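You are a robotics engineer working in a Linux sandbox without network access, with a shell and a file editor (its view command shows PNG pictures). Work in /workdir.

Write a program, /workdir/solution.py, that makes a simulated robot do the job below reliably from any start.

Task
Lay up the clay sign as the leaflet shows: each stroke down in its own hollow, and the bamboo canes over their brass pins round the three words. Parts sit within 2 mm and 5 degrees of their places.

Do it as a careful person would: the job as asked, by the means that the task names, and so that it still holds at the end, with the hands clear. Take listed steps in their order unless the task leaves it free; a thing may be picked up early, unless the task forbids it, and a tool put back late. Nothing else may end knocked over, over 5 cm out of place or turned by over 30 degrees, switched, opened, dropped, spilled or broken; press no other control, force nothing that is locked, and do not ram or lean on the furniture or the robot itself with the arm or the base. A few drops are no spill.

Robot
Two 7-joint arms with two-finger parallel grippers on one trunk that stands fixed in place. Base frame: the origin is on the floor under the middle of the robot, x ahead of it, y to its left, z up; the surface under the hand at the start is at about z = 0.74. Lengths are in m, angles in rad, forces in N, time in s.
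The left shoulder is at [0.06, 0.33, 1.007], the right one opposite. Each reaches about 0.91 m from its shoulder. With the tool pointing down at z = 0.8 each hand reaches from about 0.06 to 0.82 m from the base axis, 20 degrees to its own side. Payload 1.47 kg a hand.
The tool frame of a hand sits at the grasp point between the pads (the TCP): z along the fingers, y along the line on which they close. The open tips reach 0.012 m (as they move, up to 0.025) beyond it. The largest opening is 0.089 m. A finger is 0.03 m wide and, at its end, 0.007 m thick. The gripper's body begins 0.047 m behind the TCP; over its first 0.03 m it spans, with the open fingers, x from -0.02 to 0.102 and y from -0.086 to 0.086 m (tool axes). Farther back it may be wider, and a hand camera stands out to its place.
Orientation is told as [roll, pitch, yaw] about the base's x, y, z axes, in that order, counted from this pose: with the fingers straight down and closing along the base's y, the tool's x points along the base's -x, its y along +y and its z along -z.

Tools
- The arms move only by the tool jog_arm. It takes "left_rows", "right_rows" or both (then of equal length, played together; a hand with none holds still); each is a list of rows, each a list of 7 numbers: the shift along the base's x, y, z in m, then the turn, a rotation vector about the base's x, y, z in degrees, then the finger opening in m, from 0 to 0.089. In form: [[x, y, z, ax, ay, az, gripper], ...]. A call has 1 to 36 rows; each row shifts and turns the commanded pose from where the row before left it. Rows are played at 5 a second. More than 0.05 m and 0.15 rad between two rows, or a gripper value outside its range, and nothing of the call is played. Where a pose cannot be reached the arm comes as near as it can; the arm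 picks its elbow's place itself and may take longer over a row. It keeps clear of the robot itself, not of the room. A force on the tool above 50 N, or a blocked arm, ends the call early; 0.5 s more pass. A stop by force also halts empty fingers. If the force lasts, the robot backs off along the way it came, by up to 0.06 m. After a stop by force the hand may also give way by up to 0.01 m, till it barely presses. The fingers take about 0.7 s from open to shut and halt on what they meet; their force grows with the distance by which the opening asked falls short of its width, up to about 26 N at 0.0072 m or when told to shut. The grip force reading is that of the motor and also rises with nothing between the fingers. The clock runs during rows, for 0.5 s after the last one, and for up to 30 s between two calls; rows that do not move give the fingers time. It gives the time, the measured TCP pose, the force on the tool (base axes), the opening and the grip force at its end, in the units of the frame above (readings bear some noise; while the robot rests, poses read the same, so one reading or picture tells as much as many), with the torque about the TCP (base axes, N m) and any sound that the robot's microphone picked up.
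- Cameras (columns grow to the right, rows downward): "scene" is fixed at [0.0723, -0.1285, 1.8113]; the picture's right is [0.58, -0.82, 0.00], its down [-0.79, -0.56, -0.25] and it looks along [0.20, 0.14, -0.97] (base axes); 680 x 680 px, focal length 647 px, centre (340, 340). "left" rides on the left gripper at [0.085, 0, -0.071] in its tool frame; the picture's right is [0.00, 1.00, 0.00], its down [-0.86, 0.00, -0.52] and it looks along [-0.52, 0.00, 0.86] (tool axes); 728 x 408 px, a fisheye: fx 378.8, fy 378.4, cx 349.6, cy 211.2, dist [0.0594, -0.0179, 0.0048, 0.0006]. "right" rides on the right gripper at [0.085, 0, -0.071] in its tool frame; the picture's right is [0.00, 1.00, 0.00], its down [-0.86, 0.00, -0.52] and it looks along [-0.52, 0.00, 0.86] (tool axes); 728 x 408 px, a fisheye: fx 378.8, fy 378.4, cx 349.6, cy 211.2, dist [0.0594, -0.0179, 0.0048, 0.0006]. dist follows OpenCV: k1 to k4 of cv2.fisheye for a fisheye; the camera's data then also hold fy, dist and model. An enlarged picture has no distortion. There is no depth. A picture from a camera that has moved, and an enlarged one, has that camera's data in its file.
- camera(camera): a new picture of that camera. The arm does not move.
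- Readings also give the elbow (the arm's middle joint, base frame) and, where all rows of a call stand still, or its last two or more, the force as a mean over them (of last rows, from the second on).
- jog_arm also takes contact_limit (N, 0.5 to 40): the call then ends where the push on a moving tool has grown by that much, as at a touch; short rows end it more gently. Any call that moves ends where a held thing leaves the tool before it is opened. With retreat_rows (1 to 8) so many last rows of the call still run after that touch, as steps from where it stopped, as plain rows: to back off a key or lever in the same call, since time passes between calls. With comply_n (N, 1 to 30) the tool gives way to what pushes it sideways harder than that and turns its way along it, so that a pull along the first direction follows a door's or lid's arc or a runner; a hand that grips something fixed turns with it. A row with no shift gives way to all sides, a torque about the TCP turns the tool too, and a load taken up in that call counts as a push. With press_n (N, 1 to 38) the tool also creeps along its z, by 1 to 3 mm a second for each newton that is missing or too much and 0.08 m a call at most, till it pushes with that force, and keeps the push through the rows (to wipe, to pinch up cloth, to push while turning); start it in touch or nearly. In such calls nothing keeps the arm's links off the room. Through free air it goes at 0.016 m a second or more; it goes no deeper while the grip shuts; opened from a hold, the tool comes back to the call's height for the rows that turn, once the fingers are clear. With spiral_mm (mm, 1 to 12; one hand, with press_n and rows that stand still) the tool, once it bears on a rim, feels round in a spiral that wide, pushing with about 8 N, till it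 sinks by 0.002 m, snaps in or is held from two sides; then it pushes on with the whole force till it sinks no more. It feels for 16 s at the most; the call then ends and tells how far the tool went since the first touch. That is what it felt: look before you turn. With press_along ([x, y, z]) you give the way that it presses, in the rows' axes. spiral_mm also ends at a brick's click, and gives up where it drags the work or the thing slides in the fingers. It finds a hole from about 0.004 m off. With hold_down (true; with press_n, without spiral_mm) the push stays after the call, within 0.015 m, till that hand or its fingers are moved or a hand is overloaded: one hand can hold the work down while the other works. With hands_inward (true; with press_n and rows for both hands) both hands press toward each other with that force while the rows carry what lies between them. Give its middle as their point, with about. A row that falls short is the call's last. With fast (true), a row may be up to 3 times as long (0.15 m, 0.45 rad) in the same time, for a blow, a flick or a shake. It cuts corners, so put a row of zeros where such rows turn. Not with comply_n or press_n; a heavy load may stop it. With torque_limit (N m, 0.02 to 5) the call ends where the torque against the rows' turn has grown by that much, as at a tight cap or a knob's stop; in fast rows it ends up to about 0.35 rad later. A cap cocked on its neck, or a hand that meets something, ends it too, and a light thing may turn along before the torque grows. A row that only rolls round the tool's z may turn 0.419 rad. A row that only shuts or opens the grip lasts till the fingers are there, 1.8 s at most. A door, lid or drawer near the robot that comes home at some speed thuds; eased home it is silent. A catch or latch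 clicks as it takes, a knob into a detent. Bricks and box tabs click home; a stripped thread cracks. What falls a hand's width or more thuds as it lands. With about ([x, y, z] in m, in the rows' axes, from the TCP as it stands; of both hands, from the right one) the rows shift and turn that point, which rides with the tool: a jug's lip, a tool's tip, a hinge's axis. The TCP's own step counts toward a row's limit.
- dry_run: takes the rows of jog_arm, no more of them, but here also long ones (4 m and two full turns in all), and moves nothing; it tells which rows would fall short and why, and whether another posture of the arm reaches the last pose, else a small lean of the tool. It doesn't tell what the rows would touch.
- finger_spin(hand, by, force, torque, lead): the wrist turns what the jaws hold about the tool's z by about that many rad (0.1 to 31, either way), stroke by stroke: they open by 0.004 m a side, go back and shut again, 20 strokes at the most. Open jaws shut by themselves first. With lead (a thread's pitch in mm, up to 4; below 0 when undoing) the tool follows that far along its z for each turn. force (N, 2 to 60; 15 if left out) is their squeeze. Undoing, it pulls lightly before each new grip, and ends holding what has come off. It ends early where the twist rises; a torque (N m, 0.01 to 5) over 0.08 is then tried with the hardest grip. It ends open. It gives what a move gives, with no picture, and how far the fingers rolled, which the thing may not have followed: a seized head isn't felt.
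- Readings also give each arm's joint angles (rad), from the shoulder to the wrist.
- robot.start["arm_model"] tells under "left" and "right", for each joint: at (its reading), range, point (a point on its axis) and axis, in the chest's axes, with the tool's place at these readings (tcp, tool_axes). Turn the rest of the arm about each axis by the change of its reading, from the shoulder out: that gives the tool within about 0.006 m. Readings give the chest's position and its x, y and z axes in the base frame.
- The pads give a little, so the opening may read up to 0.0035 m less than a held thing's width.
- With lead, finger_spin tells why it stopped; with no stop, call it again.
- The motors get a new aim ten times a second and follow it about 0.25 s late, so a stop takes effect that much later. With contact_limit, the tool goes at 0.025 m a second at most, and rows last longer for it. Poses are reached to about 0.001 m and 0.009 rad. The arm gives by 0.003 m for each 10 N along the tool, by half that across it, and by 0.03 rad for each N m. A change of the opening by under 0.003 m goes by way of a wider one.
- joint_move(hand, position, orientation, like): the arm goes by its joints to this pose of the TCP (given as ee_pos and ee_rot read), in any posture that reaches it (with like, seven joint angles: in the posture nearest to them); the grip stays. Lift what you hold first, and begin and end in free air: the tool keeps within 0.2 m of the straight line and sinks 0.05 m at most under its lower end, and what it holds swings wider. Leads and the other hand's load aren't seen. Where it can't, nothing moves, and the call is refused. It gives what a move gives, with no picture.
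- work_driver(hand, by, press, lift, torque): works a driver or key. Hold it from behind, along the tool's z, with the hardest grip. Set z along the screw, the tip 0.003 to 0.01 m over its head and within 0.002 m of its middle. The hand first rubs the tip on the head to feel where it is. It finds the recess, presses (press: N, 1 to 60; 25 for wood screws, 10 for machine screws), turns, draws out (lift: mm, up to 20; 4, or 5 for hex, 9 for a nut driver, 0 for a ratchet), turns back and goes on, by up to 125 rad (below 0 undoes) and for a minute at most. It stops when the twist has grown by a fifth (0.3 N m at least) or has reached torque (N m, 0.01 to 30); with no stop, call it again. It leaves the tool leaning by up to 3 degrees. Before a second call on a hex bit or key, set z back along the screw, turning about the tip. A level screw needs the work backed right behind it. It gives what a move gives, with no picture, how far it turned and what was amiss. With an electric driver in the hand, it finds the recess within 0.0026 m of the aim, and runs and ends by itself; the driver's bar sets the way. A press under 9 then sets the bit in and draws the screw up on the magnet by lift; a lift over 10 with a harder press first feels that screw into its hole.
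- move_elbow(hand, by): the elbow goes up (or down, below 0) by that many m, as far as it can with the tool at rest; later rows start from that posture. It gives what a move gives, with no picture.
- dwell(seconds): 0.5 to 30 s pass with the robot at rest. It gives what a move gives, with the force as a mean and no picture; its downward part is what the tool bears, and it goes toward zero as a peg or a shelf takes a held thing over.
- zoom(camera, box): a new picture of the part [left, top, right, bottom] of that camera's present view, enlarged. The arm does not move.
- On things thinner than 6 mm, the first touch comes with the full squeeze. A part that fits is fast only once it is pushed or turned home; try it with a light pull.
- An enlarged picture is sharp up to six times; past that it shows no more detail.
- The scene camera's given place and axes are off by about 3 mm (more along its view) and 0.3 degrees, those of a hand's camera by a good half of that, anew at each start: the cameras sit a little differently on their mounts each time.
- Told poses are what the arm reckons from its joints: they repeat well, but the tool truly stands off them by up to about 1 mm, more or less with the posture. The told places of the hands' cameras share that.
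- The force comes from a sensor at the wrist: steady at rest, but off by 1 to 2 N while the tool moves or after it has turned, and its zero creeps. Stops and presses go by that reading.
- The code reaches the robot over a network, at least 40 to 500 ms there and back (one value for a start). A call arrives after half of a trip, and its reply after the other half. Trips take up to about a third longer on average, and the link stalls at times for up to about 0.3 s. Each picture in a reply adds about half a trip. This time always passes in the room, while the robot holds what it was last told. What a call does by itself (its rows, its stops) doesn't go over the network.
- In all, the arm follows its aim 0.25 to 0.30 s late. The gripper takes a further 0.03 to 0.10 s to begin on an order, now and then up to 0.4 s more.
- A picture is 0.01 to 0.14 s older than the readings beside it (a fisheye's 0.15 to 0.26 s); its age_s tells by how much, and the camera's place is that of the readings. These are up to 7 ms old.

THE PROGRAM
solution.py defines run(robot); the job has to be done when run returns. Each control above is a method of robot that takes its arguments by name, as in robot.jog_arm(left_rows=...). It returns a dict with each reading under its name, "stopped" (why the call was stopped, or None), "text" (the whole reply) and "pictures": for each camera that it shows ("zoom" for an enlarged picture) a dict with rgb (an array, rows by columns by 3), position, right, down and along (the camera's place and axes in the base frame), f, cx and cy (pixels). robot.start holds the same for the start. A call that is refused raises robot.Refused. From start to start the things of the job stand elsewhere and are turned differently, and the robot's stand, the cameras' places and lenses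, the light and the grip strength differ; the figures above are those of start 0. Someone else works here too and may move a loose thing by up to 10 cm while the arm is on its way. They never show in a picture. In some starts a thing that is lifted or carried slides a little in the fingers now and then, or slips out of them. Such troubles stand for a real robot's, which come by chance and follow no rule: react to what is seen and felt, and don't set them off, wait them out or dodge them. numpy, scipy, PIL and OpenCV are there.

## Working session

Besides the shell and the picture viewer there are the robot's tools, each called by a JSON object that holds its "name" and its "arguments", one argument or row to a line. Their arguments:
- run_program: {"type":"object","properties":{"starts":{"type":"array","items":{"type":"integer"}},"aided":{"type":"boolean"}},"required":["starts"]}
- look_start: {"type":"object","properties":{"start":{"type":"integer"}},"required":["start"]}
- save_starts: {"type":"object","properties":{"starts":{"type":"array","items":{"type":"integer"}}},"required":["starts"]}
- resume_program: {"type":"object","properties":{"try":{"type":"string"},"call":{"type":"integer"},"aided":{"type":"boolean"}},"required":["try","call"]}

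Start 0 reads:
time: 0.0
left_ee_pos: [0.4164, 0.2017, 1.0634]
left_ee_rot: [0.0, 0.0, 0.0]
left_ft_force: [0.0, 0.0, 0.0]
left_moment: [0.0, 0.0, 0.0]
left_gripper_width: 0.0888
left_grip_force: 0.1
left_joint angles: [0.663, -0.354, -0.264, 2.105, -0.093, 1.381, -2.709]
left_elbow: [0.0258, 0.3739, 1.299]
right_ee_pos: [0.4271, -0.1784, 1.0739]
right_ee_rot: [0.0, 0.0, 0.0]
right_ft_force: [0.0, 0.0, 0.0]
right_moment: [0.0, 0.0, 0.0]
right_gripper_width: 0.0888
right_grip_force: 0.0
right_joint angles: [1.452, -0.466, -0.841, 2.007, -0.344, 1.463, -2.435]
right_elbow: [0.087, -0.4338, 1.285]
chest position: [-0.0001, 0.0001, 1.0069]
chest axes: [[1.0, 0.0004, 0.0], [-0.0004, 1.0, 0.0], [0.0, 0.0, 1.0]]
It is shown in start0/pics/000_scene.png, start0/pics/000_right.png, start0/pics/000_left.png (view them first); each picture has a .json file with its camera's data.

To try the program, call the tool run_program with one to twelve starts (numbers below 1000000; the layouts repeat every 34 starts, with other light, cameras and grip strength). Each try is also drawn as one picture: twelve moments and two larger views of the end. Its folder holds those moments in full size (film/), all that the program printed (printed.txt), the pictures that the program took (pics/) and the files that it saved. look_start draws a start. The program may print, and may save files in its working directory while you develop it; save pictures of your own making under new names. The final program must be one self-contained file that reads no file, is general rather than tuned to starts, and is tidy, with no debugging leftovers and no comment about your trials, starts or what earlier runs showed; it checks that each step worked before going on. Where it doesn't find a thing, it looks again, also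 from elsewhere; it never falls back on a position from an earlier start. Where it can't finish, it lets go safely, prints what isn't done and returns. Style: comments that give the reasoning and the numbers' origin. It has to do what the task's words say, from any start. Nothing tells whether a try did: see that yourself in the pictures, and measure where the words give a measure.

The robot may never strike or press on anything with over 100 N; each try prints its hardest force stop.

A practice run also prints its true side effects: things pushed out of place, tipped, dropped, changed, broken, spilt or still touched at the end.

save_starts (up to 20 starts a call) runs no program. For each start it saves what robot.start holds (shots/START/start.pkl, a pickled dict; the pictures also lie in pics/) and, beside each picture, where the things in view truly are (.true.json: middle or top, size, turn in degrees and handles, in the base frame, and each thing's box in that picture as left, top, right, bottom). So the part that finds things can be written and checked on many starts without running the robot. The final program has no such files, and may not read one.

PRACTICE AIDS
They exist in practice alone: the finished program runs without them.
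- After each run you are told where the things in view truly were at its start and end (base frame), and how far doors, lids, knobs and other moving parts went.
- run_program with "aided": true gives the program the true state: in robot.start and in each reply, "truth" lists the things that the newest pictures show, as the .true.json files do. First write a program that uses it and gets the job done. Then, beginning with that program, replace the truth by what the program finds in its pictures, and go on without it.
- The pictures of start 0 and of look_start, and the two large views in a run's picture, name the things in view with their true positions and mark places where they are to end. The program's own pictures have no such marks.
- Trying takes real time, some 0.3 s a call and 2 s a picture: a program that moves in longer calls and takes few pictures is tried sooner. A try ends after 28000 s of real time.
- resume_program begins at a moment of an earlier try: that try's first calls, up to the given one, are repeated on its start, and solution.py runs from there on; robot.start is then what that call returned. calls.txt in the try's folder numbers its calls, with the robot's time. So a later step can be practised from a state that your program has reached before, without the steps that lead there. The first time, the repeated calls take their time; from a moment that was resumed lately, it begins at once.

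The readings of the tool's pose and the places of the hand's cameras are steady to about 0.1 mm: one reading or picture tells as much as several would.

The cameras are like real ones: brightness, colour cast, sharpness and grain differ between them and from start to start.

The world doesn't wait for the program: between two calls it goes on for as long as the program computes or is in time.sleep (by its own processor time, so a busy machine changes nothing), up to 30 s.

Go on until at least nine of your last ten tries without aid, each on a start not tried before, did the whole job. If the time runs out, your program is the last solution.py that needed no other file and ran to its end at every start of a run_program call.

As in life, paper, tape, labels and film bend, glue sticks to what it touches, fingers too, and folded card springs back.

```bash
cd /workdir && ls -laR . | head -50 && cat start0/pics/*.json; nproc; free -g; python3 -c "import cv2, numpy, scipy; print(cv2.__version__, numpy.__version__, scipy.__version__)"
```

```text
.:
total 16
drwxr-xr-x  4 agent agent 4096 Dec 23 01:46 .
drwxr-xr-x 22 root  root  4096 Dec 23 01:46 ..
drwxr-xr-x  2 agent agent 4096 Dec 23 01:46 pics
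drwxr-xr-x  3 agent agent 4096 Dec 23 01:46 start0

./pics:
total 8
drwxr-xr-x 2 agent agent 4096 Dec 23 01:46 .
drwxr-xr-x 4 agent agent 4096 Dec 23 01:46 ..

./start0:
total 12
drwxr-xr-x 3 agent agent 4096 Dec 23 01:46 .
drwxr-xr-x 4 agent agent 4096 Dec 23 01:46 ..
drwxr-xr-x 2 agent agent 4096 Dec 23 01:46 pics

./start0/pics:
total 1652
drwxr-xr-x 2 agent agent   4096 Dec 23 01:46 .
drwxr-xr-x 3 agent agent   4096 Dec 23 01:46 ..
-rw-r--r-- 1 agent agent    271 Jan  1  1970 000_left.json
-rw-r--r-- 1 agent agent 495160 Jan  1  1970 000_left.png
-rw-r--r-- 1 agent agent    272 Jan  1  1970 000_right.json
-rw-r--r-- 1 agent agent 426394 Jan  1  1970 000_right.png
-rw-r--r-- 1 agent agent    199 Jan  1  1970 000_scene.json
-rw-r--r-- 1 agent agent 743760 Jan  1  1970 000_scene.png
{"position": [0.3311, 0.2017, 1.1344], "right": [0.0004, 1.0, 0.0008], "down": [0.8565, -0.0007, 0.5161], "along": [0.5161, 0.0004, -0.8565], "f": 378.8, "cx": 349.6, "cy": 211.2, "fy": 378.4, "dist": [0.0594, -0.0179, 0.0048, 0.0006], "model": "fisheye", "age_s": 0.229}{"position": [0.3423, -0.1782, 1.1452], "right": [0.0004, 1.0, 0.0003], "down": [0.8562, -0.0005, 0.5167], "along": [0.5167, 0.0001, -0.8562], "f": 378.8, "cx": 349.6, "cy": 211.2, "fy": 378.4, "dist": [0.0594, -0.0179, 0.0048, 0.0006], "model": "fisheye", "age_s": 0.185}{"position": [0.0723, -0.1285, 1.8113], "right": [0.5779, -0.8161, 0.0], "down": [-0.7901, -0.5595, -0.2506], "along": [0.2045, 0.1448, -0.9681], "f": 646.8, "cx": 340.0, "cy": 340.0, "age_s": 0.095}2
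               total        used        free      shared  buff/cache   available
Mem:               3           0           3           0           0           3
Swap:              0           0           0
4.12.0 2.3.5 1.16.1
```

View /workdir/start0/pics/000_scene.png

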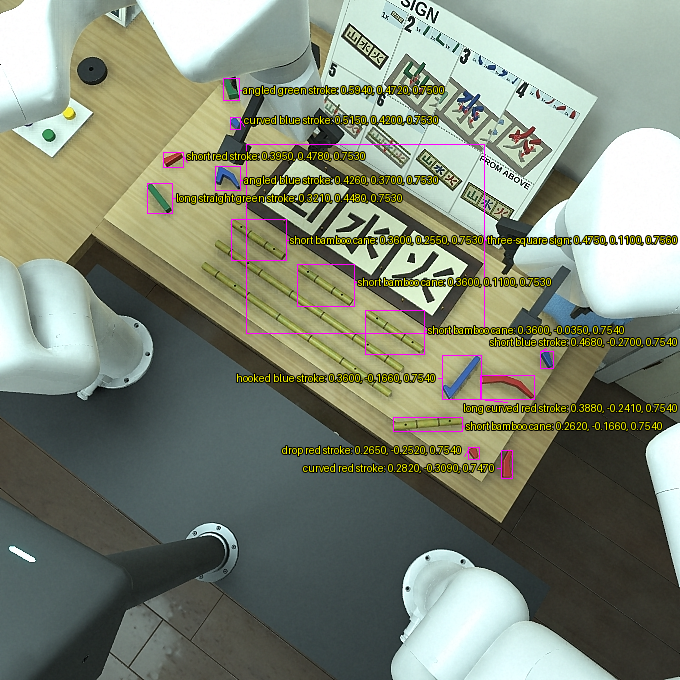

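View /workdir/start0/pics/000_right.png

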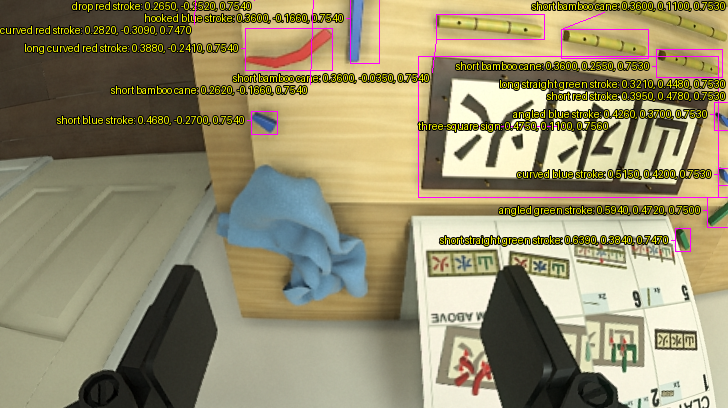

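View /workdir/start0/pics/000_left.png

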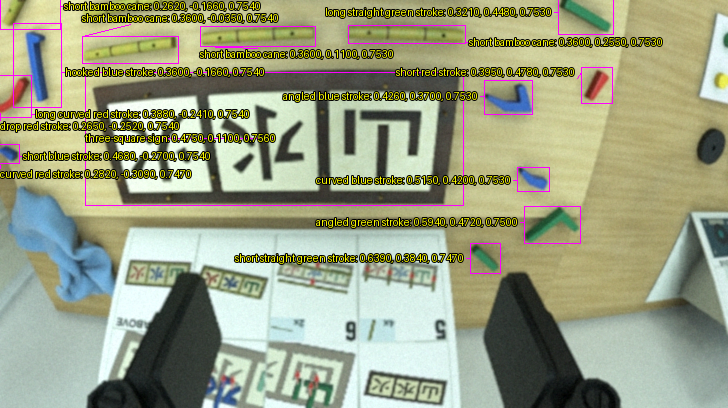

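{"name": "save_starts", "arguments": {
  "starts": [0,1,2,3,4,5,6,7,8,9,10,11,12,13,14,15,16,17,18,19]
}}

```text
shots/0: start.pkl, pics/000_scene.true.json, pics/000_right.true.json, pics/000_left.true.json
shots/1: start.pkl, pics/000_scene.true.json, pics/000_right.true.json, pics/000_left.true.json
shots/2: start.pkl, pics/000_scene.true.json, pics/000_right.true.json, pics/000_left.true.json
shots/3: start.pkl, pics/000_scene.true.json, pics/000_right.true.json, pics/000_left.true.json
shots/4: start.pkl, pics/000_scene.true.json, pics/000_right.true.json, pics/000_left.true.json
shots/5: start.pkl, pics/000_scene.true.json, pics/000_right.true.json, pics/000_left.true.json
shots/6: start.pkl, pics/000_scene.true.json, pics/000_right.true.json, pics/000_left.true.json
shots/7: start.pkl, pics/000_scene.true.json, pics/000_right.true.json, pics/000_left.true.json
shots/8: start.pkl, pics/000_scene.true.json, pics/000_right.true.json, pics/000_left.true.json
shots/9: start.pkl, pics/000_scene.true.json, pics/000_right.true.json, pics/000_left.true.json
shots/10: start.pkl, pics/000_scene.true.json, pics/000_right.true.json, pics/000_left.true.json
shots/11: start.pkl, pics/000_scene.true.json, pics/000_right.true.json, pics/000_left.true.json
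shots/12: start.pkl, pics/000_scene.true.json, pics/000_right.true.json, pics/000_left.true.json
shots/13: start.pkl, pics/000_scene.true.json, pics/000_right.true.json, pics/000_left.true.json
shots/14: start.pkl, pics/000_scene.true.json, pics/000_right.true.json, pics/000_left.true.json
shots/15: start.pkl, pics/000_scene.true.json, pics/000_right.true.json, pics/000_left.true.json
shots/16: start.pkl, pics/000_scene.true.json, pics/000_right.true.json, pics/000_left.true.json
shots/17: start.pkl, pics/000_scene.true.json, pics/000_right.true.json, pics/000_left.true.json
shots/18: start.pkl, pics/000_scene.true.json, pics/000_right.true.json, pics/000_left.true.json
shots/19: start.pkl, pics/000_scene.true.json, pics/000_right.true.json, pics/000_left.true.json
```

```bash
cd /workdir && ls shots shots/0 shots/0/pics; cat shots/0/pics/*scene.true.json; python3 -c "
import pickle
d=pickle.load(open('shots/0/start.pkl','rb'))
for k,v in d.items():
    if k!='pictures': print(k,':',v)
print({k:{a:(b if a!='rgb' else b.shape) for a,b in v.items()} for k,v in d['pictures'].items()})
"
```

```text
shots:
0
1
10
11
12
13
14
15
16
17
18
19
2
3
4
5
6
7
8
9

shots/0:
pics
start.pkl

shots/0/pics:
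000_left.json
000_left.png
000_left.true.json
000_right.json
000_right.png
000_right.true.json
000_scene.json
000_scene.png
000_scene.true.json
{"time_s": 0.0, "things": [{"name": "three-square sign", "centre": [0.475, 0.11, 0.756], "size": [0.406, 0.154, 0.019], "yaw": -90.0, "tilt": 0, "foot_top_z": [0.746, 0.766], "box": [246, 144, 484, 333]}, {"name": "long straight green stroke", "centre": [0.321, 0.448, 0.753], "size": [0.011, 0.062, 0.014], "yaw": -16.0, "tilt": 0, "foot_top_z": [0.746, 0.76], "box": [147, 183, 172, 213]}, {"name": "angled green stroke", "centre": [0.594, 0.472, 0.75], "size": [0.062, 0.05, 0.014], "yaw": -37.0, "tilt": 10, "foot_top_z": [0.736, 0.764], "box": [223, 78, 239, 100]}, {"name": "short straight green stroke", "centre": [0.639, 0.384, 0.747], "size": [0.011, 0.05, 0.014], "yaw": 139.0, "tilt": 0, "foot_top_z": [0.74, 0.754]}, {"name": "hooked blue stroke", "centre": [0.36, -0.166, 0.754], "size": [0.022, 0.087, 0.014], "yaw": -94.0, "tilt": 0, "foot_top_z": [0.747, 0.761], "box": [442, 355, 481, 399]}, {"name": "angled blue stroke", "centre": [0.426, 0.37, 0.753], "size": [0.035, 0.048, 0.014], "yaw": 22.0, "tilt": 0, "foot_top_z": [0.746, 0.76], "box": [215, 166, 240, 190]}, {"name": "short blue stroke", "centre": [0.468, -0.27, 0.754], "size": [0.026, 0.025, 0.014], "yaw": 13.0, "tilt": 0, "foot_top_z": [0.747, 0.761], "box": [540, 351, 553, 368]}, {"name": "curved blue stroke", "centre": [0.515, 0.42, 0.753], "size": [0.036, 0.036, 0.014], "yaw": 108.0, "tilt": 0, "foot_top_z": [0.746, 0.76], "box": [230, 117, 240, 129]}, {"name": "drop red stroke", "centre": [0.265, -0.252, 0.754], "size": [0.017, 0.02, 0.014], "yaw": 124.0, "tilt": 0, "foot_top_z": [0.747, 0.761], "box": [468, 447, 479, 459]}, {"name": "short red stroke", "centre":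 [0.395, 0.478, 0.753], "size": [0.03, 0.033, 0.014], "yaw": 106.0, "tilt": 0, "foot_top_z": [0.746, 0.76], "box": [163, 152, 183, 167]}, {"name": "long curved red stroke", "centre": [0.388, -0.241, 0.754], "size": [0.046, 0.083, 0.014], "yaw": 41.0, "tilt": 0, "foot_top_z": [0.747, 0.761], "box": [480, 375, 534, 399]}, {"name": "curved red stroke", "centre": [0.282, -0.309, 0.747], "size": [0.038, 0.038, 0.014], "yaw": -112.0, "tilt": 0, "foot_top_z": [0.74, 0.754], "box": [501, 450, 512, 478]}, {"name": "short bamboo cane", "centre": [0.36, 0.255, 0.753], "size": [0.112, 0.012, 0.014], "yaw": -90.0, "tilt": 0, "foot_top_z": [0.746, 0.76], "box": [231, 219, 286, 260]}, {"name": "short bamboo cane", "centre": [0.36, 0.11, 0.753], "size": [0.112, 0.012, 0.014], "yaw": -90.0, "tilt": 0, "foot_top_z": [0.746, 0.76], "box": [297, 264, 354, 306]}, {"name": "short bamboo cane", "centre": [0.36, -0.035, 0.754], "size": [0.112, 0.012, 0.014], "yaw": -90.0, "tilt": 0, "foot_top_z": [0.746, 0.761], "box": [365, 310, 424, 354]}, {"name": "short bamboo cane", "centre": [0.262, -0.166, 0.754], "size": [0.112, 0.012, 0.014], "yaw": 130.0, "tilt": 0, "foot_top_z": [0.747, 0.761], "box": [393, 417, 462, 431]}]}stopped : None
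text : time: 0.0
left_ee_pos: [0.4164, 0.2017, 1.0634]
left_ee_rot: [0.0, 0.0, 0.0]
left_ft_force: [0.0, 0.0, 0.0]
left_moment: [0.0, 0.0, 0.0]
left_gripper_width: 0.0888
left_grip_force: 0.1
left_joint angles: [0.663, -0.354, -0.264, 2.105, -0.093, 1.381, -2.709]
left_elbow: [0.0258, 0.3739, 1.299]
right_ee_pos: [0.4271, -0.1784, 1.0739]
right_ee_rot: [0.0, 0.0, 0.0]
right_ft_force: [0.0, 0.0, 0.0]
right_moment: [0.0, 0.0, 0.0]
right_gripper_width: 0.0888
right_grip_force: 0.0
right_joint angles: [1.452, -0.466, -0.841, 2.007, -0.344, 1.463, -2.435]
right_elbow: [0.087, -0.4338, 1.285]
chest position: [-0.0001, 0.0001, 1.0069]
chest axes: [[1.0, 0.0004, 0.0], [-0.0004, 1.0, 0.0], [0.0, 0.0, 1.0]]
time : 0.0
left_ee_pos : [0.4164, 0.2017, 1.0634]
left_ee_rot : [0.0, 0.0, 0.0]
left_ft_force : [0.0, 0.0, 0.0]
left_moment : [0.0, 0.0, 0.0]
left_gripper_width : 0.0888
left_grip_force : 0.1
left_joint angles : [0.663, -0.354, -0.264, 2.105, -0.093, 1.381, -2.709]
left_elbow : [0.0258, 0.3739, 1.299]
right_ee_pos : [0.4271, -0.1784, 1.0739]
right_ee_rot : [0.0, 0.0, 0.0]
right_ft_force : [0.0, 0.0, 0.0]
right_moment : [0.0, 0.0, 0.0]
right_gripper_width : 0.0888
right_grip_force : 0.0
right_joint angles : [1.452, -0.466, -0.841, 2.007, -0.344, 1.463, -2.435]
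right_elbow : [0.087, -0.4338, 1.285]
chest position : [-0.0001, 0.0001, 1.0069]
chest axes : [[1.0, 0.0004, 0.0], [-0.0004, 1.0, 0.0], [0.0, 0.0, 1.0]]
arm_model : {'left': {'at': [0.6634, -0.35395, -0.26424, 2.10522, -0.09233, 1.37986, -2.7091], 'range': [[-3.05433, 3.05433], [-2.02458, 2.05949], [-3.05433, 3.05433], [-0.05236, 3.15905], [-3.05433, 3.05433], [-1.65806, 3.10669], [-3.05433, 3.05433]], 'point': [[0.06, 0.33, 0.0], [0.06, 0.33, 0.0], [-0.02, 0.3925, 0.2748], [0.0259, 0.3741, 0.2924], [0.3475, 0.2335, 0.3031], [0.3475, 0.2335, 0.3031], [0.4165, 0.2016, 0.2061]], 'axis': [[0.0, 0.0, -1.0], [0.6158, 0.7879, 0.0], [0.2731, -0.2134, -0.938], [0.4014, 0.9114, -0.0905], [-0.8914, 0.4115, 0.1898], [0.4191, 0.9079, 0.0001], [0.0, -0.0001, 1.0]], 'slides': [False, False, False, False, False, False, False], 'tcp': [0.4165, 0.2017, 0.0563], 'tool_axes': [[-1.0, -0.0001, 0.0], [-0.0001, 1.0, 0.0001], [0.0, 0.0001, -1.0]]}, 'right': {'at': [1.45264, -0.46565, -0.84055, 2.00783, -0.34383, 1.46346, -2.43508], 'range': [[-3.05433, 3.05433], [-2.02458, 2.05949], [-3.05433, 3.05433], [-0.05236, 3.15905], [-3.05433, 3.05433], [-1.65806, 3.10669], [-3.05433, 3.05433]], 'point': [[0.06, -0.33, 0.0], [0.06, -0.33, 0.0], [0.0445, -0.4607, 0.2618], [0.087, -0.4342, 0.2775], [0.3689, -0.2279, 0.3135], [0.3689, -0.2279, 0.3135], [0.4268, -0.1786, 0.2166]], 'axis': [[0.0, 0.0, 1.0], [-0.993, 0.118, 0.0], [-0.053, -0.4459, 0.8935], [-0.5839, 0.7397, 0.3345], [0.7564, 0.6454, -0.1067], [-0.6491, 0.7607, -0.0007], [0.0008, -0.0003, -1.0]], 'slides': [False, False, False, False, False, False, False], 'tcp': [0.4269, -0.1787, 0.0668], 'tool_axes': [[-1.0, 0.0, -0.0008], [0.0, 1.0, -0.0003], [0.0008, -0.0003, -1.0]]}}
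{'scene': {'position': array([ 0.0723, -0.1285,  1.8113]), 'right': array([ 0.5779, -0.8161,  0.    ]), 'down': array([-0.7901, -0.5595, -0.2506]), 'along': array([ 0.2045,  0.1448, -0.9681]), 'f': 646.8, 'cx': 340.0, 'cy': 340.0, 'age_s': 0.095, 'rgb': (680, 680, 3)}, 'right': {'position': array([ 0.3423, -0.1782,  1.1452]), 'right': array([4.e-04, 1.e+00, 3.e-04]), 'down': array([ 8.562e-01, -5.000e-04,  5.167e-01]), 'along': array([ 5.167e-01,  1.000e-04, -8.562e-01]), 'f': 378.8, 'cx': 349.6, 'cy': 211.2, 'fy': 378.4, 'dist': array([ 0.0594, -0.0179,  0.0048,  0.0006]), 'model': 'fisheye', 'age_s': 0.185, 'rgb': (408, 728, 3)}, 'left': {'position': array([0.3311, 0.2017, 1.1344]), 'right': array([4.e-04, 1.e+00, 8.e-04]), 'down': array([ 8.565e-01, -7.000e-04,  5.161e-01]), 'along': array([ 5.161e-01,  4.000e-04, -8.565e-01]), 'f': 378.8, 'cx': 349.6, 'cy': 211.2, 'fy': 378.4, 'dist': array([ 0.0594, -0.0179,  0.0048,  0.0006]), 'model': 'fisheye', 'age_s': 0.229, 'rgb': (408, 728, 3)}}
```

{"name": "save_starts", "arguments": {
  "starts": [20,21,22,23,24,25,26,27,28,29,30,31,32,33,34,35,68,69]
}}

```text
shots/20: start.pkl, pics/000_scene.true.json, pics/000_right.true.json, pics/000_left.true.json
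shots/21: start.pkl, pics/000_scene.true.json, pics/000_right.true.json, pics/000_left.true.json
shots/22: start.pkl, pics/000_scene.true.json, pics/000_right.true.json, pics/000_left.true.json
shots/23: start.pkl, pics/000_scene.true.json, pics/000_right.true.json, pics/000_left.true.json
shots/24: start.pkl, pics/000_scene.true.json, pics/000_right.true.json, pics/000_left.true.json
shots/25: start.pkl, pics/000_scene.true.json, pics/000_right.true.json, pics/000_left.true.json
shots/26: start.pkl, pics/000_scene.true.json, pics/000_right.true.json, pics/000_left.true.json
shots/27: start.pkl, pics/000_scene.true.json, pics/000_right.true.json, pics/000_left.true.json
shots/28: start.pkl, pics/000_scene.true.json, pics/000_right.true.json, pics/000_left.true.json
shots/29: start.pkl, pics/000_scene.true.json, pics/000_right.true.json, pics/000_left.true.json
shots/30: start.pkl, pics/000_scene.true.json, pics/000_right.true.json, pics/000_left.true.json
shots/31: start.pkl, pics/000_scene.true.json, pics/000_right.true.json, pics/000_left.true.json
shots/32: start.pkl, pics/000_scene.true.json, pics/000_right.true.json, pics/000_left.true.json
shots/33: start.pkl, pics/000_scene.true.json, pics/000_right.true.json, pics/000_left.true.json
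shots/34: start.pkl, pics/000_scene.true.json, pics/000_right.true.json, pics/000_left.true.json
shots/35: start.pkl, pics/000_scene.true.json, pics/000_right.true.json, pics/000_left.true.json
shots/68: start.pkl, pics/000_scene.true.json, pics/000_right.true.json, pics/000_left.true.json
shots/69: start.pkl, pics/000_scene.true.json, pics/000_right.true.json, pics/000_left.true.json
```

```bash
cd /workdir && mkdir -p w && cat > w/mont.py <<'E'
import pickle,cv2,numpy as np,sys
ids=[int(a) for a in sys.argv[2:]]
ims=[]
for i in ids:
    d=pickle.load(open(f'shots/{i}/start.pkl','rb'))
    im=d['pictures']['scene']['rgb'][:,:,::-1].copy()
    cv2.putText(im,str(i),(10,660),0,1,(0,255,255),2)
    ims.append(im)
rows=[np.hstack(ims[i:i+3]) for i in range(0,len(ims),3)]
cv2.imwrite(sys.argv[1],np.vstack(rows))
E
python3 w/mont.py w/m.png 0 1 2 3 4 5
```

```text
(no output)
```

View /workdir/w/m.png

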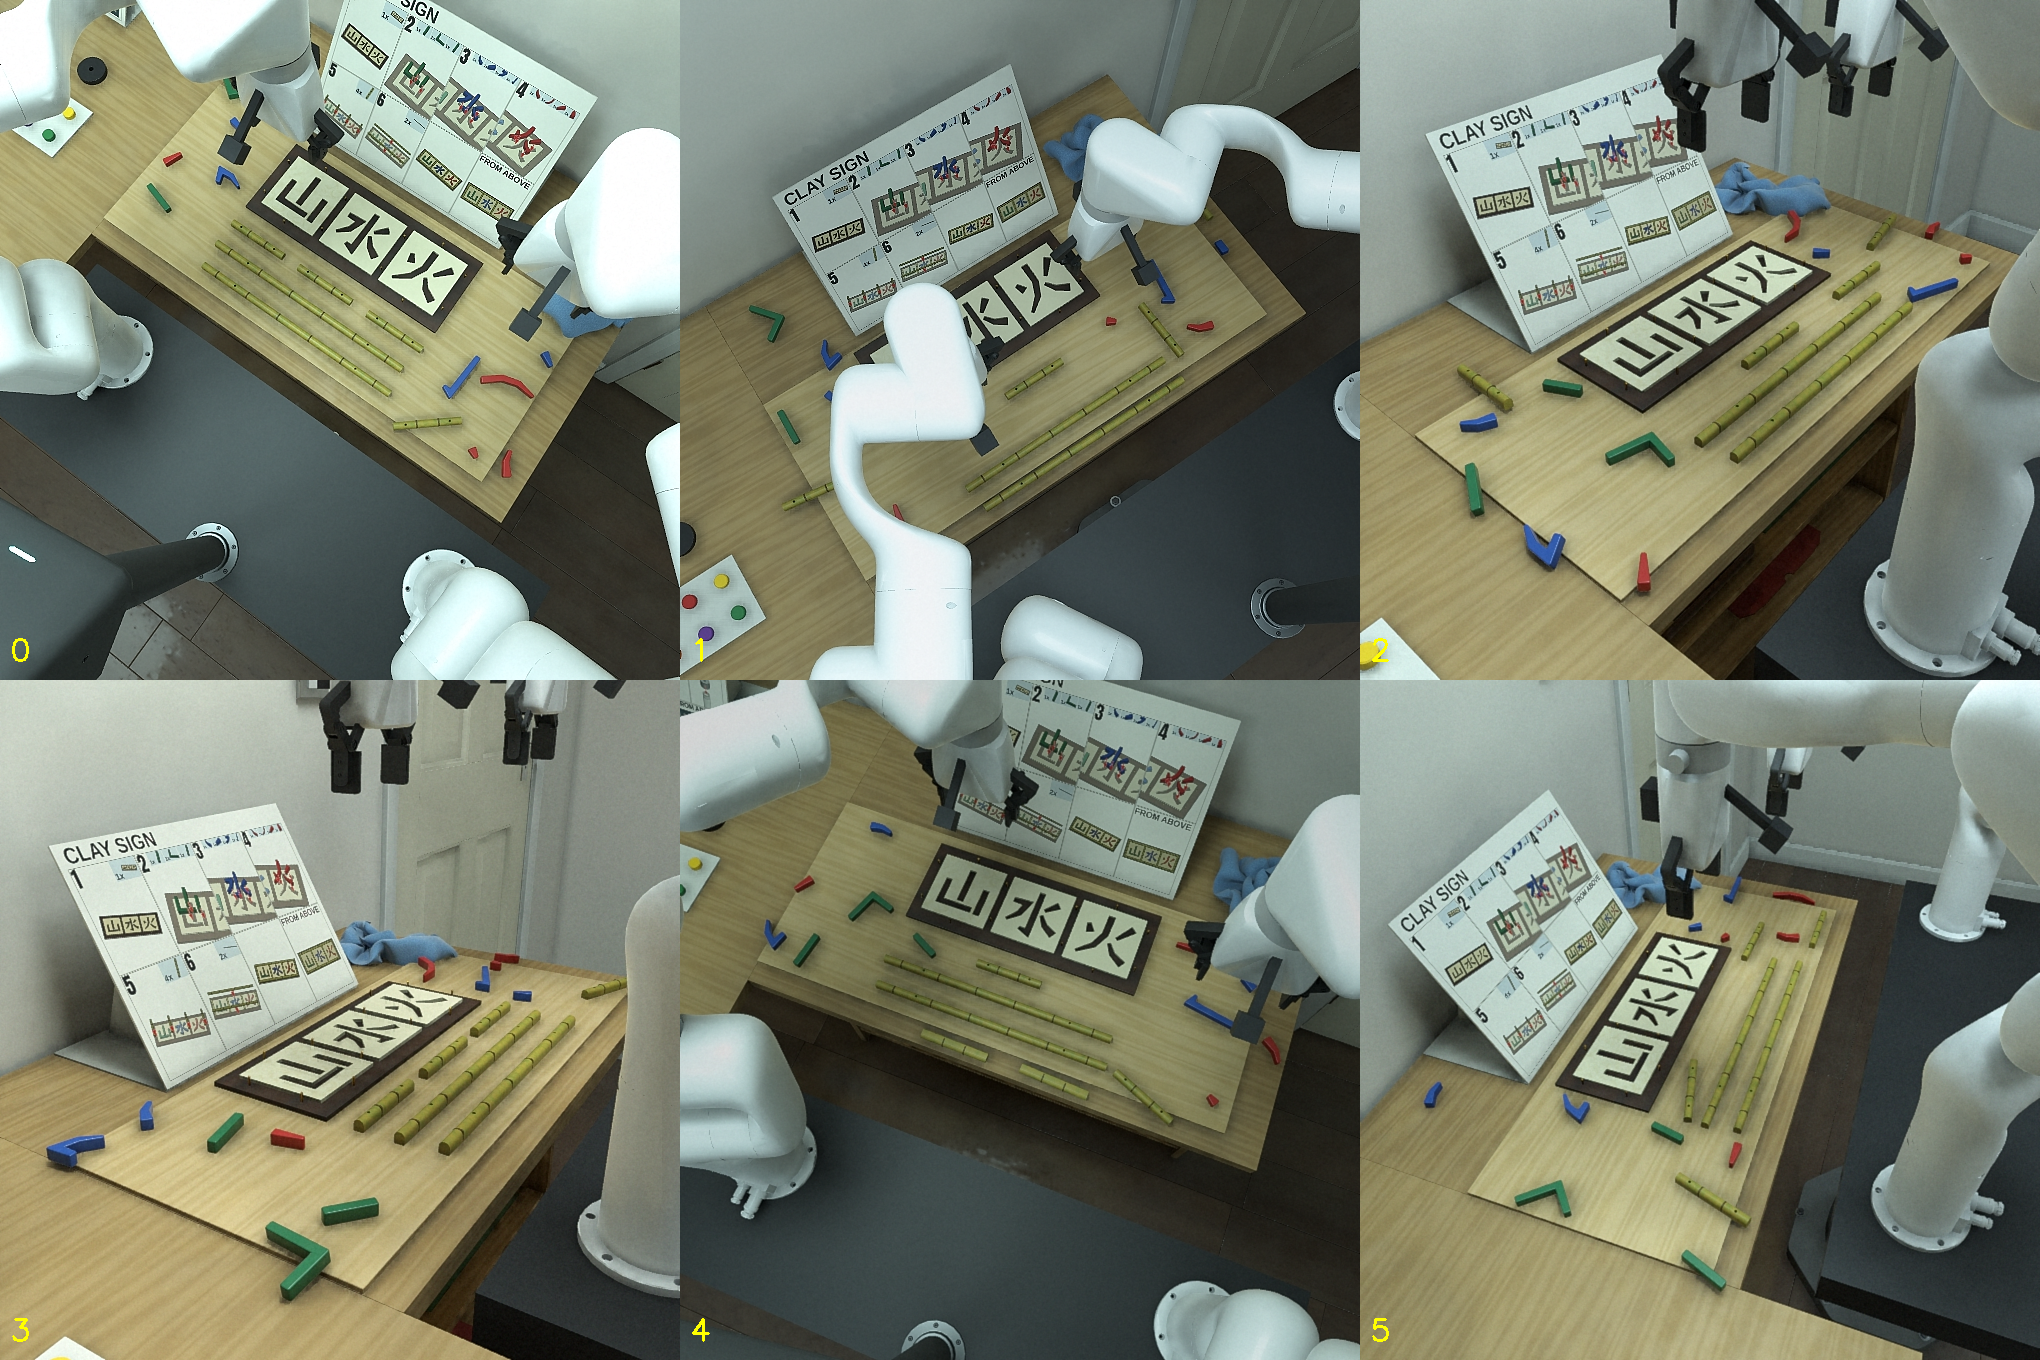

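```bash
cd /workdir && cat > w/tr.py <<'E'
import json,glob,numpy as np,pickle
def truth(i):
    out=[]
    for c in ('scene','left','right'):
        for t in json.load(open(f'/workdir/shots/{i}/pics/000_{c}.true.json'))['things']:
            if not any(o['name']==t['name'] and o['centre']==t['centre'] for o in out): out.append(t)
    return out
if __name__=='__main__':
  names=set()
  for i in list(range(36))+[68,69]:
    T=truth(i)
    d=pickle.load(open(f'shots/{i}/start.pkl','rb'))
    s=[t for t in T if 'sign' in t['name']][0]
    print(i,len(T),s['centre'],s['yaw'],s['size'],'tilts',[(t['name'][:-7],t['tilt']) for t in T if t['tilt']>0], d['left_ee_pos'], d['chest position'])
    for t in T: names.add((t['name'],tuple(t['size'])))
  for n in sorted(names): print(n)
E
python3 w/tr.py
```

```text
0 16 [0.475, 0.11, 0.756] -90.0 [0.406, 0.154, 0.019] tilts [('angled green', 10)] [0.4164, 0.2017, 1.0634] [-0.0001, 0.0001, 1.0069]
1 16 [0.544, 0.135, 0.756] -89.0 [0.406, 0.154, 0.019] tilts [('angled blue', 9), ('short blue', 90)] [0.3737, 0.2731, 1.0932] [0.0001, 0.0001, 1.0069]
2 16 [0.525, 0.11, 0.756] -90.0 [0.406, 0.154, 0.019] tilts [('long straight green', 13), ('angled blue', 22), ('short bamb', 6)] [0.4089, 0.2175, 1.0878] [0.0002, -0.0001, 1.0071]
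3 16 [0.475, 0.11, 0.756] -90.0 [0.406, 0.154, 0.019] tilts [('angled green', 10), ('curved red', 11)] [0.4197, 0.1951, 1.0857] [-0.0, -0.0001, 1.0069]
4 16 [0.575, 0.11, 0.756] -90.0 [0.406, 0.154, 0.019] tilts [('short bamb', 90), ('short bamb', 90)] [0.5918, 0.2032, 0.9845] [-0.0, 0.0, 1.0071]
5 16 [0.525, 0.11, 0.756] -90.0 [0.406, 0.154, 0.019] tilts [] [0.4117, 0.2111, 1.0783] [-0.0001, -0.0, 1.007]
6 16 [0.525, 0.11, 0.756] -90.0 [0.406, 0.154, 0.019] tilts [('short bamb', 90)] [0.4235, 0.1854, 1.0562] [-0.0001, -0.0003, 1.007]
7 16 [0.475, 0.11, 0.756] -90.0 [0.406, 0.154, 0.019] tilts [] [0.4881, 0.3289, 1.0001] [-0.0001, 0.0, 1.0071]
8 16 [0.525, 0.11, 0.756] -90.0 [0.406, 0.154, 0.019] tilts [('short bamb', 8)] [0.3871, 0.2533, 1.092] [-0.0001, 0.0, 1.007]
9 16 [0.675, 0.11, 0.756] -90.0 [0.406, 0.154, 0.019] tilts [('curved blue', 90), ('short bamb', 90)] [0.5619, 0.3191, 1.0216] [-0.0001, 0.0, 1.0071]
10 16 [0.471, 0.113, 0.756] -89.0 [0.406, 0.154, 0.019] tilts [('curved red', 15)] [0.4098, 0.3702, 1.0317] [0.0, 0.0, 1.0069]
11 16 [0.525, 0.11, 0.756] -90.0 [0.406, 0.154, 0.019] tilts [('curved blue', 13), ('drop red', 90)] [0.4496, 0.3028, 1.0477] [0.0, -0.0001, 1.0071]
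12 16 [0.575, 0.11, 0.756] -90.0 [0.406, 0.154, 0.019] tilts [('angled blue', 17)] [0.4454, 0.2188, 1.0574] [-0.0001, 0.0, 1.0071]
13 16 [0.475, 0.16, 0.756] -90.0 [0.406, 0.154, 0.019] tilts [('angled green', 10), ('short bamb', 90)] [0.4244, 0.3463, 1.0772] [0.0001, -0.0002, 1.007]
14 16 [0.675, 0.01, 0.756] -90.0 [0.406, 0.154, 0.019] tilts [('long straight green', 11), ('drop red', 90), ('short red', 12)] [0.4344, 0.1587, 1.0471] [-0.0001, -0.0001, 1.0069]
15 16 [0.475, 0.11, 0.756] -90.0 [0.406, 0.154, 0.019] tilts [] [0.4127, 0.2095, 1.0669] [0.0001, -0.0001, 1.007]
16 16 [0.525, 0.21, 0.756] -90.0 [0.406, 0.154, 0.019] tilts [('short straight green', 19), ('angled blue', 16), ('short bamb', 6)] [0.372, 0.2751, 1.0745] [0.0001, -0.0001, 1.0071]
17 16 [0.475, 0.11, 0.756] -90.0 [0.406, 0.154, 0.019] tilts [('long straight green', 13), ('short bamb', 6)] [0.4781, 0.237, 1.0117] [-0.0001, -0.0, 1.0071]
18 16 [0.515, 0.114, 0.756] -90.0 [0.406, 0.154, 0.019] tilts [('angled green', 6)] [0.4445, 0.2171, 1.0701] [0.0001, -0.0001, 1.007]
19 16 [0.475, 0.11, 0.756] -90.0 [0.406, 0.154, 0.019] tilts [] [0.4223, 0.1891, 1.0869] [-0.0001, -0.0002, 1.0071]
20 16 [0.475, 0.16, 0.756] -90.0 [0.406, 0.154, 0.019] tilts [('long straight green', 15), ('angled blue', 14)] [0.452, 0.3412, 1.0381] [0.0001, -0.0001, 1.0069]
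21 16 [0.475, 0.16, 0.756] -90.0 [0.406, 0.154, 0.019] tilts [('angled green', 8), ('drop red', 90)] [0.3875, 0.2515, 1.0481] [0.0001, 0.0002, 1.0071]
22 16 [0.525, 0.16, 0.756] -90.0 [0.406, 0.154, 0.019] tilts [('short blue', 90), ('curved red', 9)] [0.3863, 0.255, 1.0922] [0.0001, -0.0, 1.0069]
23 16 [0.575, 0.11, 0.756] -90.0 [0.406, 0.154, 0.019] tilts [] [0.4148, 0.205, 1.0194] [-0.0001, 0.0, 1.007]
24 16 [0.525, 0.21, 0.756] -90.0 [0.406, 0.154, 0.019] tilts [('short blue', 18), ('short red', 90), ('short bamb', 15), ('short bamb', 90)] [0.383, 0.2598, 1.092] [0.0002, 0.0, 1.0068]
25 16 [0.575, 0.11, 0.756] -90.0 [0.406, 0.154, 0.019] tilts [] [0.4455, 0.2403, 0.9948] [-0.0001, 0.0001, 1.007]
26 16 [0.475, 0.11, 0.756] -90.0 [0.406, 0.154, 0.019] tilts [('angled green', 7), ('angled blue', 17), ('curved red', 90)] [0.4256, 0.1813, 1.0738] [0.0001, -0.0, 1.0071]
27 16 [0.675, 0.11, 0.756] -90.0 [0.406, 0.154, 0.019] tilts [] [0.4109, 0.2137, 1.0699] [-0.0003, -0.0001, 1.0069]
28 16 [0.475, 0.16, 0.756] -90.0 [0.406, 0.154, 0.019] tilts [('short bamb', 15)] [0.3674, 0.2816, 1.0921] [-0.0002, 0.0, 1.007]
29 16 [0.575, 0.11, 0.756] -90.0 [0.406, 0.154, 0.019] tilts [('hooked blue', 13), ('curved red', 90), ('short bamb', 90)] [0.4217, 0.1911, 1.0615] [0.0, -0.0, 1.0071]
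30 16 [0.575, 0.11, 0.756] -90.0 [0.406, 0.154, 0.019] tilts [('drop red', 90)] [0.419, 0.1955, 1.0231] [0.0001, -0.0001, 1.0069]
31 16 [0.525, 0.16, 0.756] -90.0 [0.406, 0.154, 0.019] tilts [('long straight green', 8), ('short bamb', 9)] [0.4064, 0.3146, 1.072] [0.0, 0.0, 1.0069]
32 16 [0.475, 0.11, 0.756] -90.0 [0.406, 0.154, 0.019] tilts [('angled green', 9), ('hooked blue', 5)] [0.4288, 0.1745, 1.0125] [-0.0, -0.0002, 1.0072]
33 16 [0.475, 0.11, 0.756] -90.0 [0.406, 0.154, 0.019] tilts [('curved blue', 13), ('short bamb', 7)] [0.4018, 0.23, 1.0897] [0.0001, -0.0, 1.007]
34 16 [0.475, 0.11, 0.756] -90.0 [0.406, 0.154, 0.019] tilts [('angled green', 10)] [0.4694, 0.2554, 1.0128] [0.0001, -0.0, 1.0069]
35 16 [0.544, 0.135, 0.756] -89.0 [0.406, 0.154, 0.019] tilts [('angled blue', 9), ('short blue', 90)] [0.4859, 0.3797, 0.9937] [0.0001, -0.0, 1.007]
68 16 [0.475, 0.11, 0.756] -90.0 [0.406, 0.154, 0.019] tilts [('angled green', 10)] [0.429, 0.1735, 1.0435] [0.0001, 0.0001, 1.0072]
69 16 [0.544, 0.135, 0.756] -89.0 [0.406, 0.154, 0.019] tilts [('angled blue', 9), ('short blue', 90)] [0.3836, 0.2586, 1.0929] [0.0, 0.0, 1.0072]
('angled blue stroke', (0.035, 0.048, 0.014))
('angled green stroke', (0.062, 0.05, 0.014))
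('curved blue stroke', (0.036, 0.036, 0.014))
('curved red stroke', (0.038, 0.038, 0.014))
('drop red stroke', (0.017, 0.02, 0.014))
('hooked blue stroke', (0.022, 0.087, 0.014))
('long curved red stroke', (0.046, 0.083, 0.014))
('long straight green stroke', (0.011, 0.062, 0.014))
('short bamboo cane', (0.112, 0.012, 0.014))
('short blue stroke', (0.026, 0.025, 0.014))
('short red stroke', (0.03, 0.033, 0.014))
('short straight green stroke', (0.011, 0.05, 0.014))
('three-square sign', (0.406, 0.154, 0.019))
```

```bash
cd /workdir && python3 -c "import matplotlib; print(matplotlib.__version__)"; pip list 2>/dev/null | head -50; cat > w/lay.py <<'E'
import sys; sys.path.insert(0,'w')
from tr import *
import cv2
tiles=[]
S=330
for i in range(34):
    im=np.full((int(0.85*S),int(1.15*S),3),255,np.uint8)
    def px(x,y): return (int((0.7-y)*S),int((0.95-x)*S))
    for x in np.arange(0.2,0.95,0.1): cv2.line(im,px(x,0.7),px(x,-0.45),(230,230,230))
    for y in np.arange(-0.4,0.7,0.1): cv2.line(im,px(0.1,y),px(0.95,y),(230,230,230) if abs(y)>0.01 else (180,180,180))
    for t in truth(i):
        a=np.radians(t['yaw']);R=np.array([[np.cos(a),-np.sin(a)],[np.sin(a),np.cos(a)]])
        c=np.array(t['centre'][:2]);s=np.array(t['size'][:2])/2
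        P=np.array([px(*(c+R@(s*k))) for k in [(1,1),(1,-1),(-1,-1),(-1,1)]])
        col=(0,160,0) if 'green' in t['name'] else (255,0,0) if 'blue' in t['name'] else (0,0,255) if 'red' in t['name'] else (0,150,150) if 'cane' in t['name'] else (0,0,0)
        cv2.polylines(im,[P],True,col)
        if t['tilt']>0: cv2.putText(im,str(t['tilt']),px(*c),0,0.4,(0,0,0))
    cv2.putText(im,str(i),(5,15),0,0.5,(0,0,0));cv2.rectangle(im,(0,0),im.shape[1::-1],(0,0,0))
    tiles.append(im)
tiles.append(tiles[0]*0)
cv2.imwrite('w/m.png',np.vstack([np.hstack(tiles[i:i+5]) for i in range(0,35,5)]))
E
python3 w/lay.py
```

```text
Traceback (most recent call last):
  File "<string>", line 1, in <module>
    import matplotlib; print(matplotlib.__version__)
    ^^^^^^^^^^^^^^^^^
ModuleNotFoundError: No module named 'matplotlib'
```

View /workdir/w/m.png

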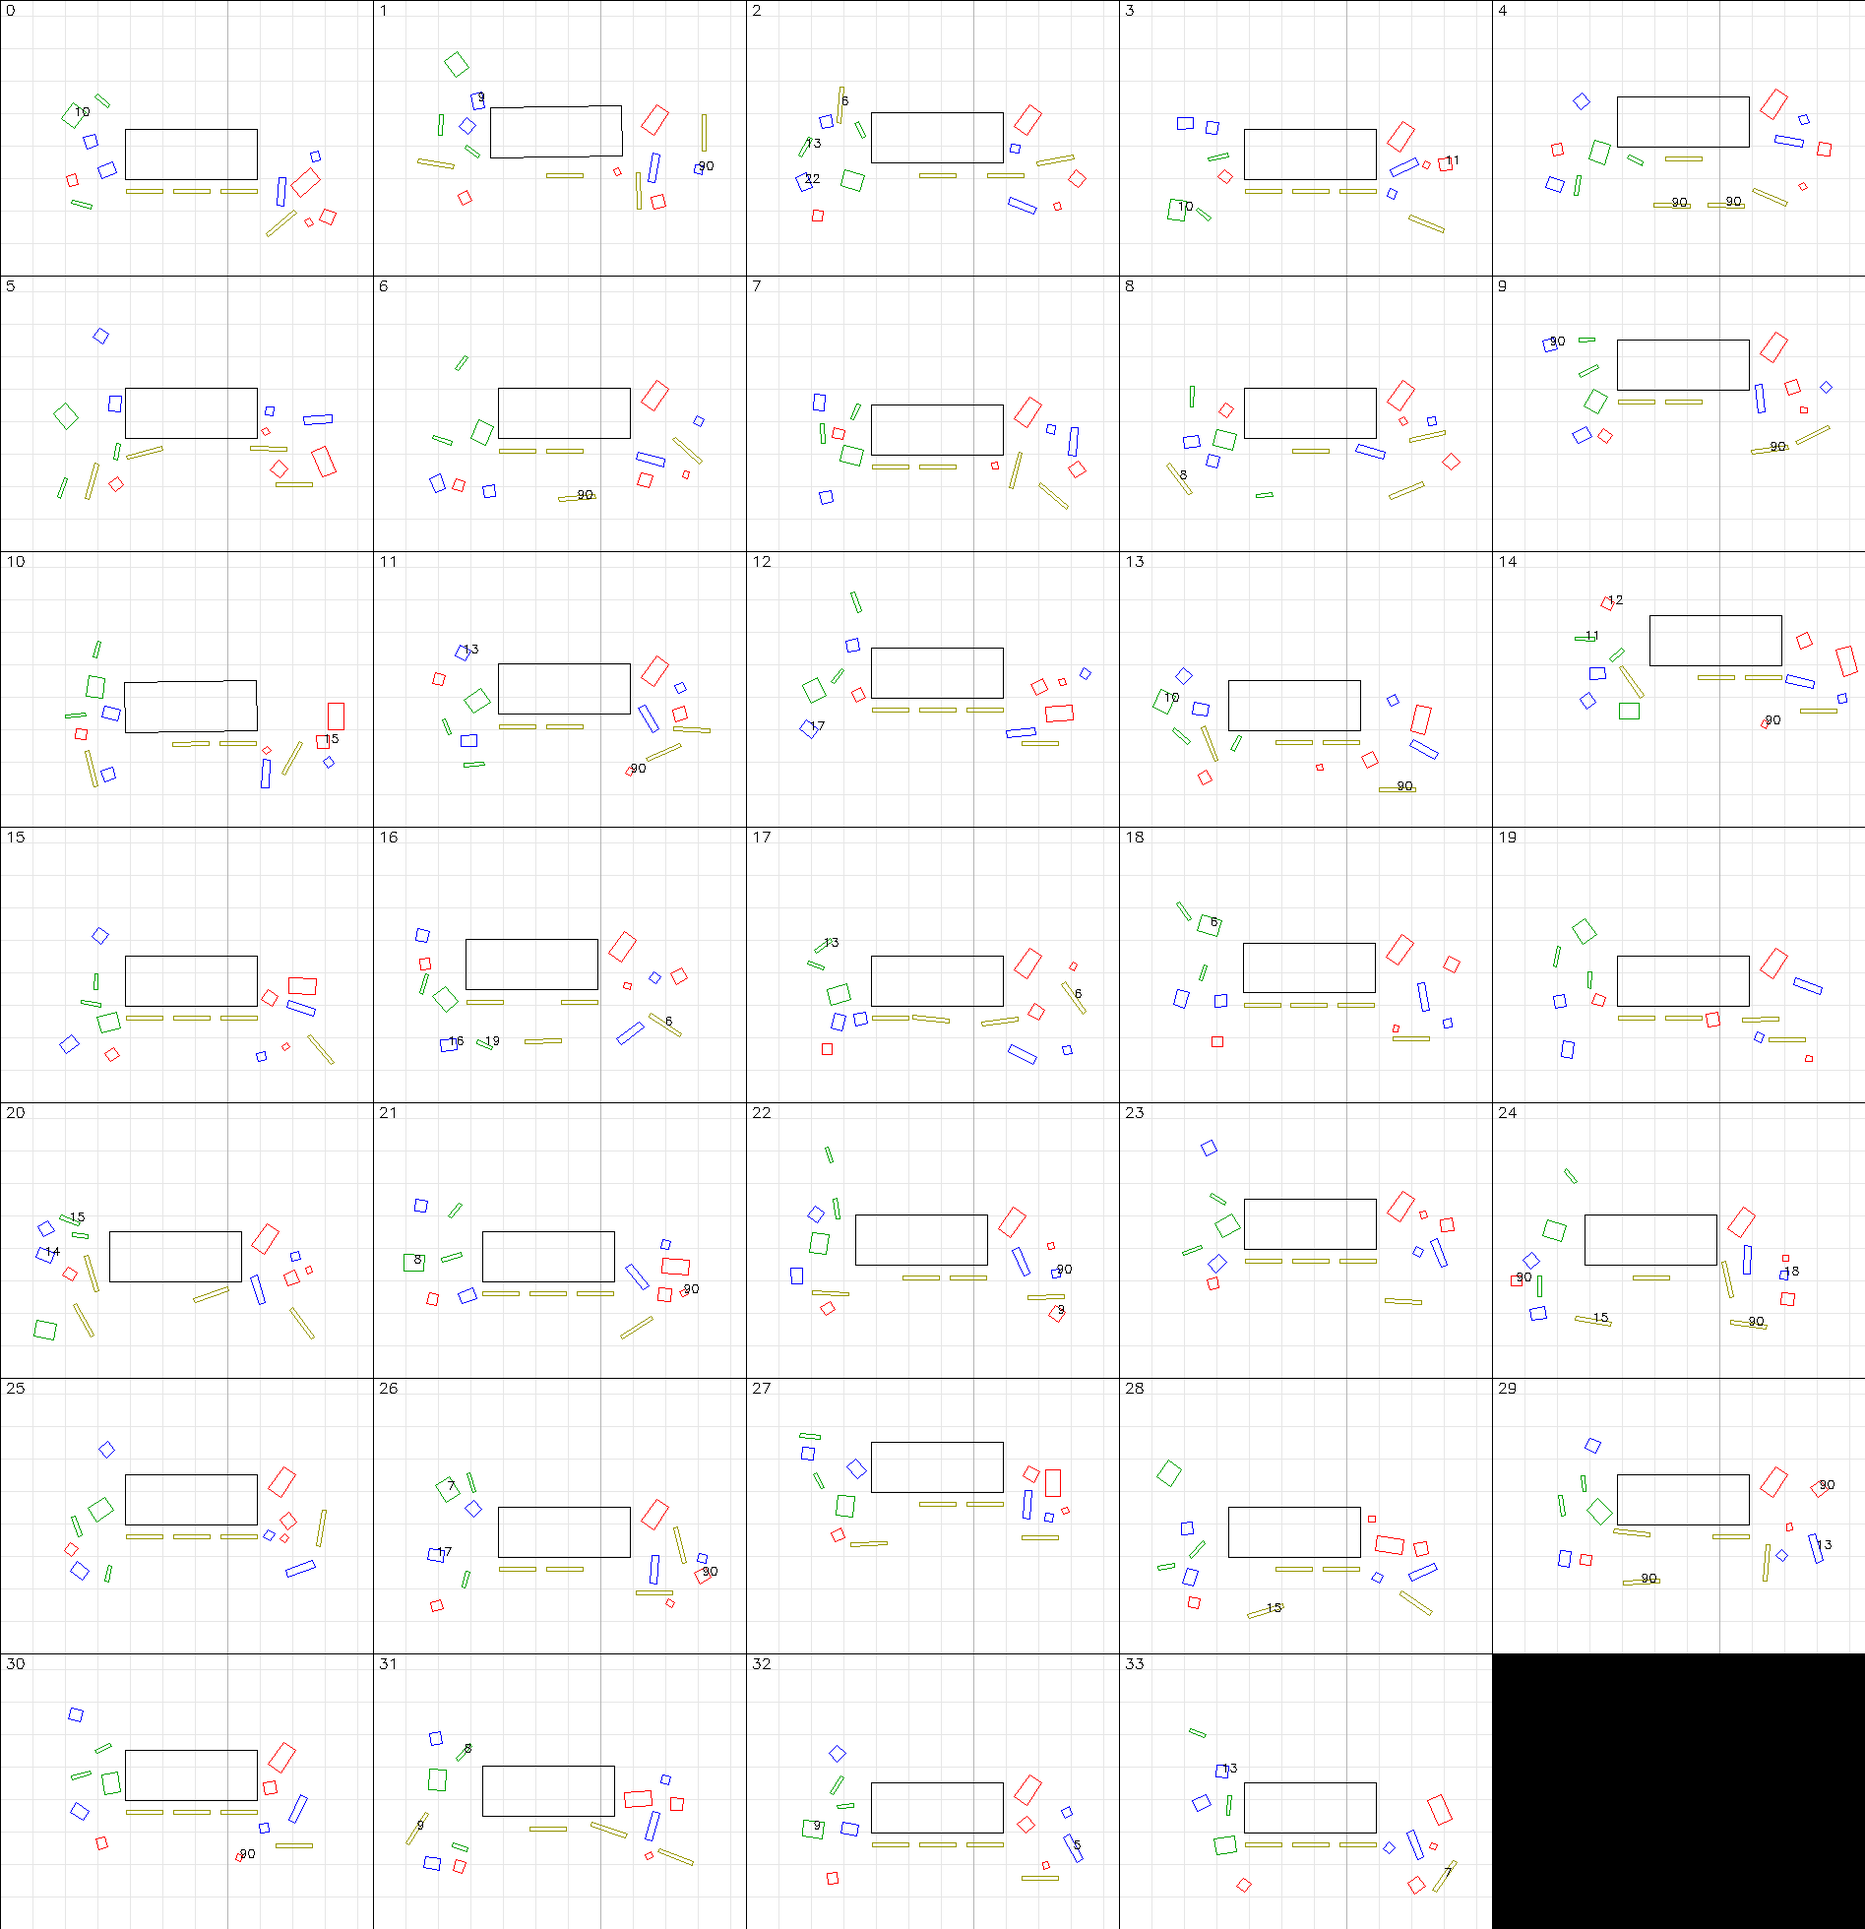

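```bash
cd /workdir && cat > solution.py <<'E'
import numpy as np, time, pickle
def run(robot):
    st=robot.start
    print(st.keys()); print(st.get('truth'))
    def mv(hand,d,rot=(0,0,0),g=0.089):
        n=int(max(1,np.ceil(np.linalg.norm(d)/0.045),np.ceil(np.linalg.norm(rot)/8)))
        t=time.time()
        r=robot.jog_arm(**{hand+'_rows':[[*(np.array(d)/n),*(np.array(rot)/n),g]]*n})
        print(time.time()-t,r['text'],r['pictures'].keys(),[k for k in r])
        return r
    r=mv('left',[-0.1,0.25,0.0])
    r=mv('right',[-0.1,-0.15,0.0])
    for box in ([320,0,470,150],[410,20,600,210],[310,60,460,210],[400,110,550,260]):
        t=time.time()
        r=robot.zoom(camera='scene',box=box)
        print(time.time()-t,r['text'],{k:{a:(b if a!='rgb' else b.shape) for a,b in v.items()} for k,v in r['pictures'].items()})
    r=mv('left',[0.15,-0.34,-0.15])
    r=robot.camera(camera='left')
    print(r['text'],r.get('truth'))
    for box in ([0,0,728,408],[250,50,450,250],[400,50,600,250],[100,50,300,250]):
        r=robot.zoom(camera='left',box=box)
        print(r['text'],{k:{a:(b if a!='rgb' else b.shape) for a,b in v.items()} for k,v in r['pictures'].items()})
    r=robot.dry_run(left_rows=[[0.2,0,-0.1,0,0,170,0.05]])
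    print(r)
E
```

```text
(no output)
```

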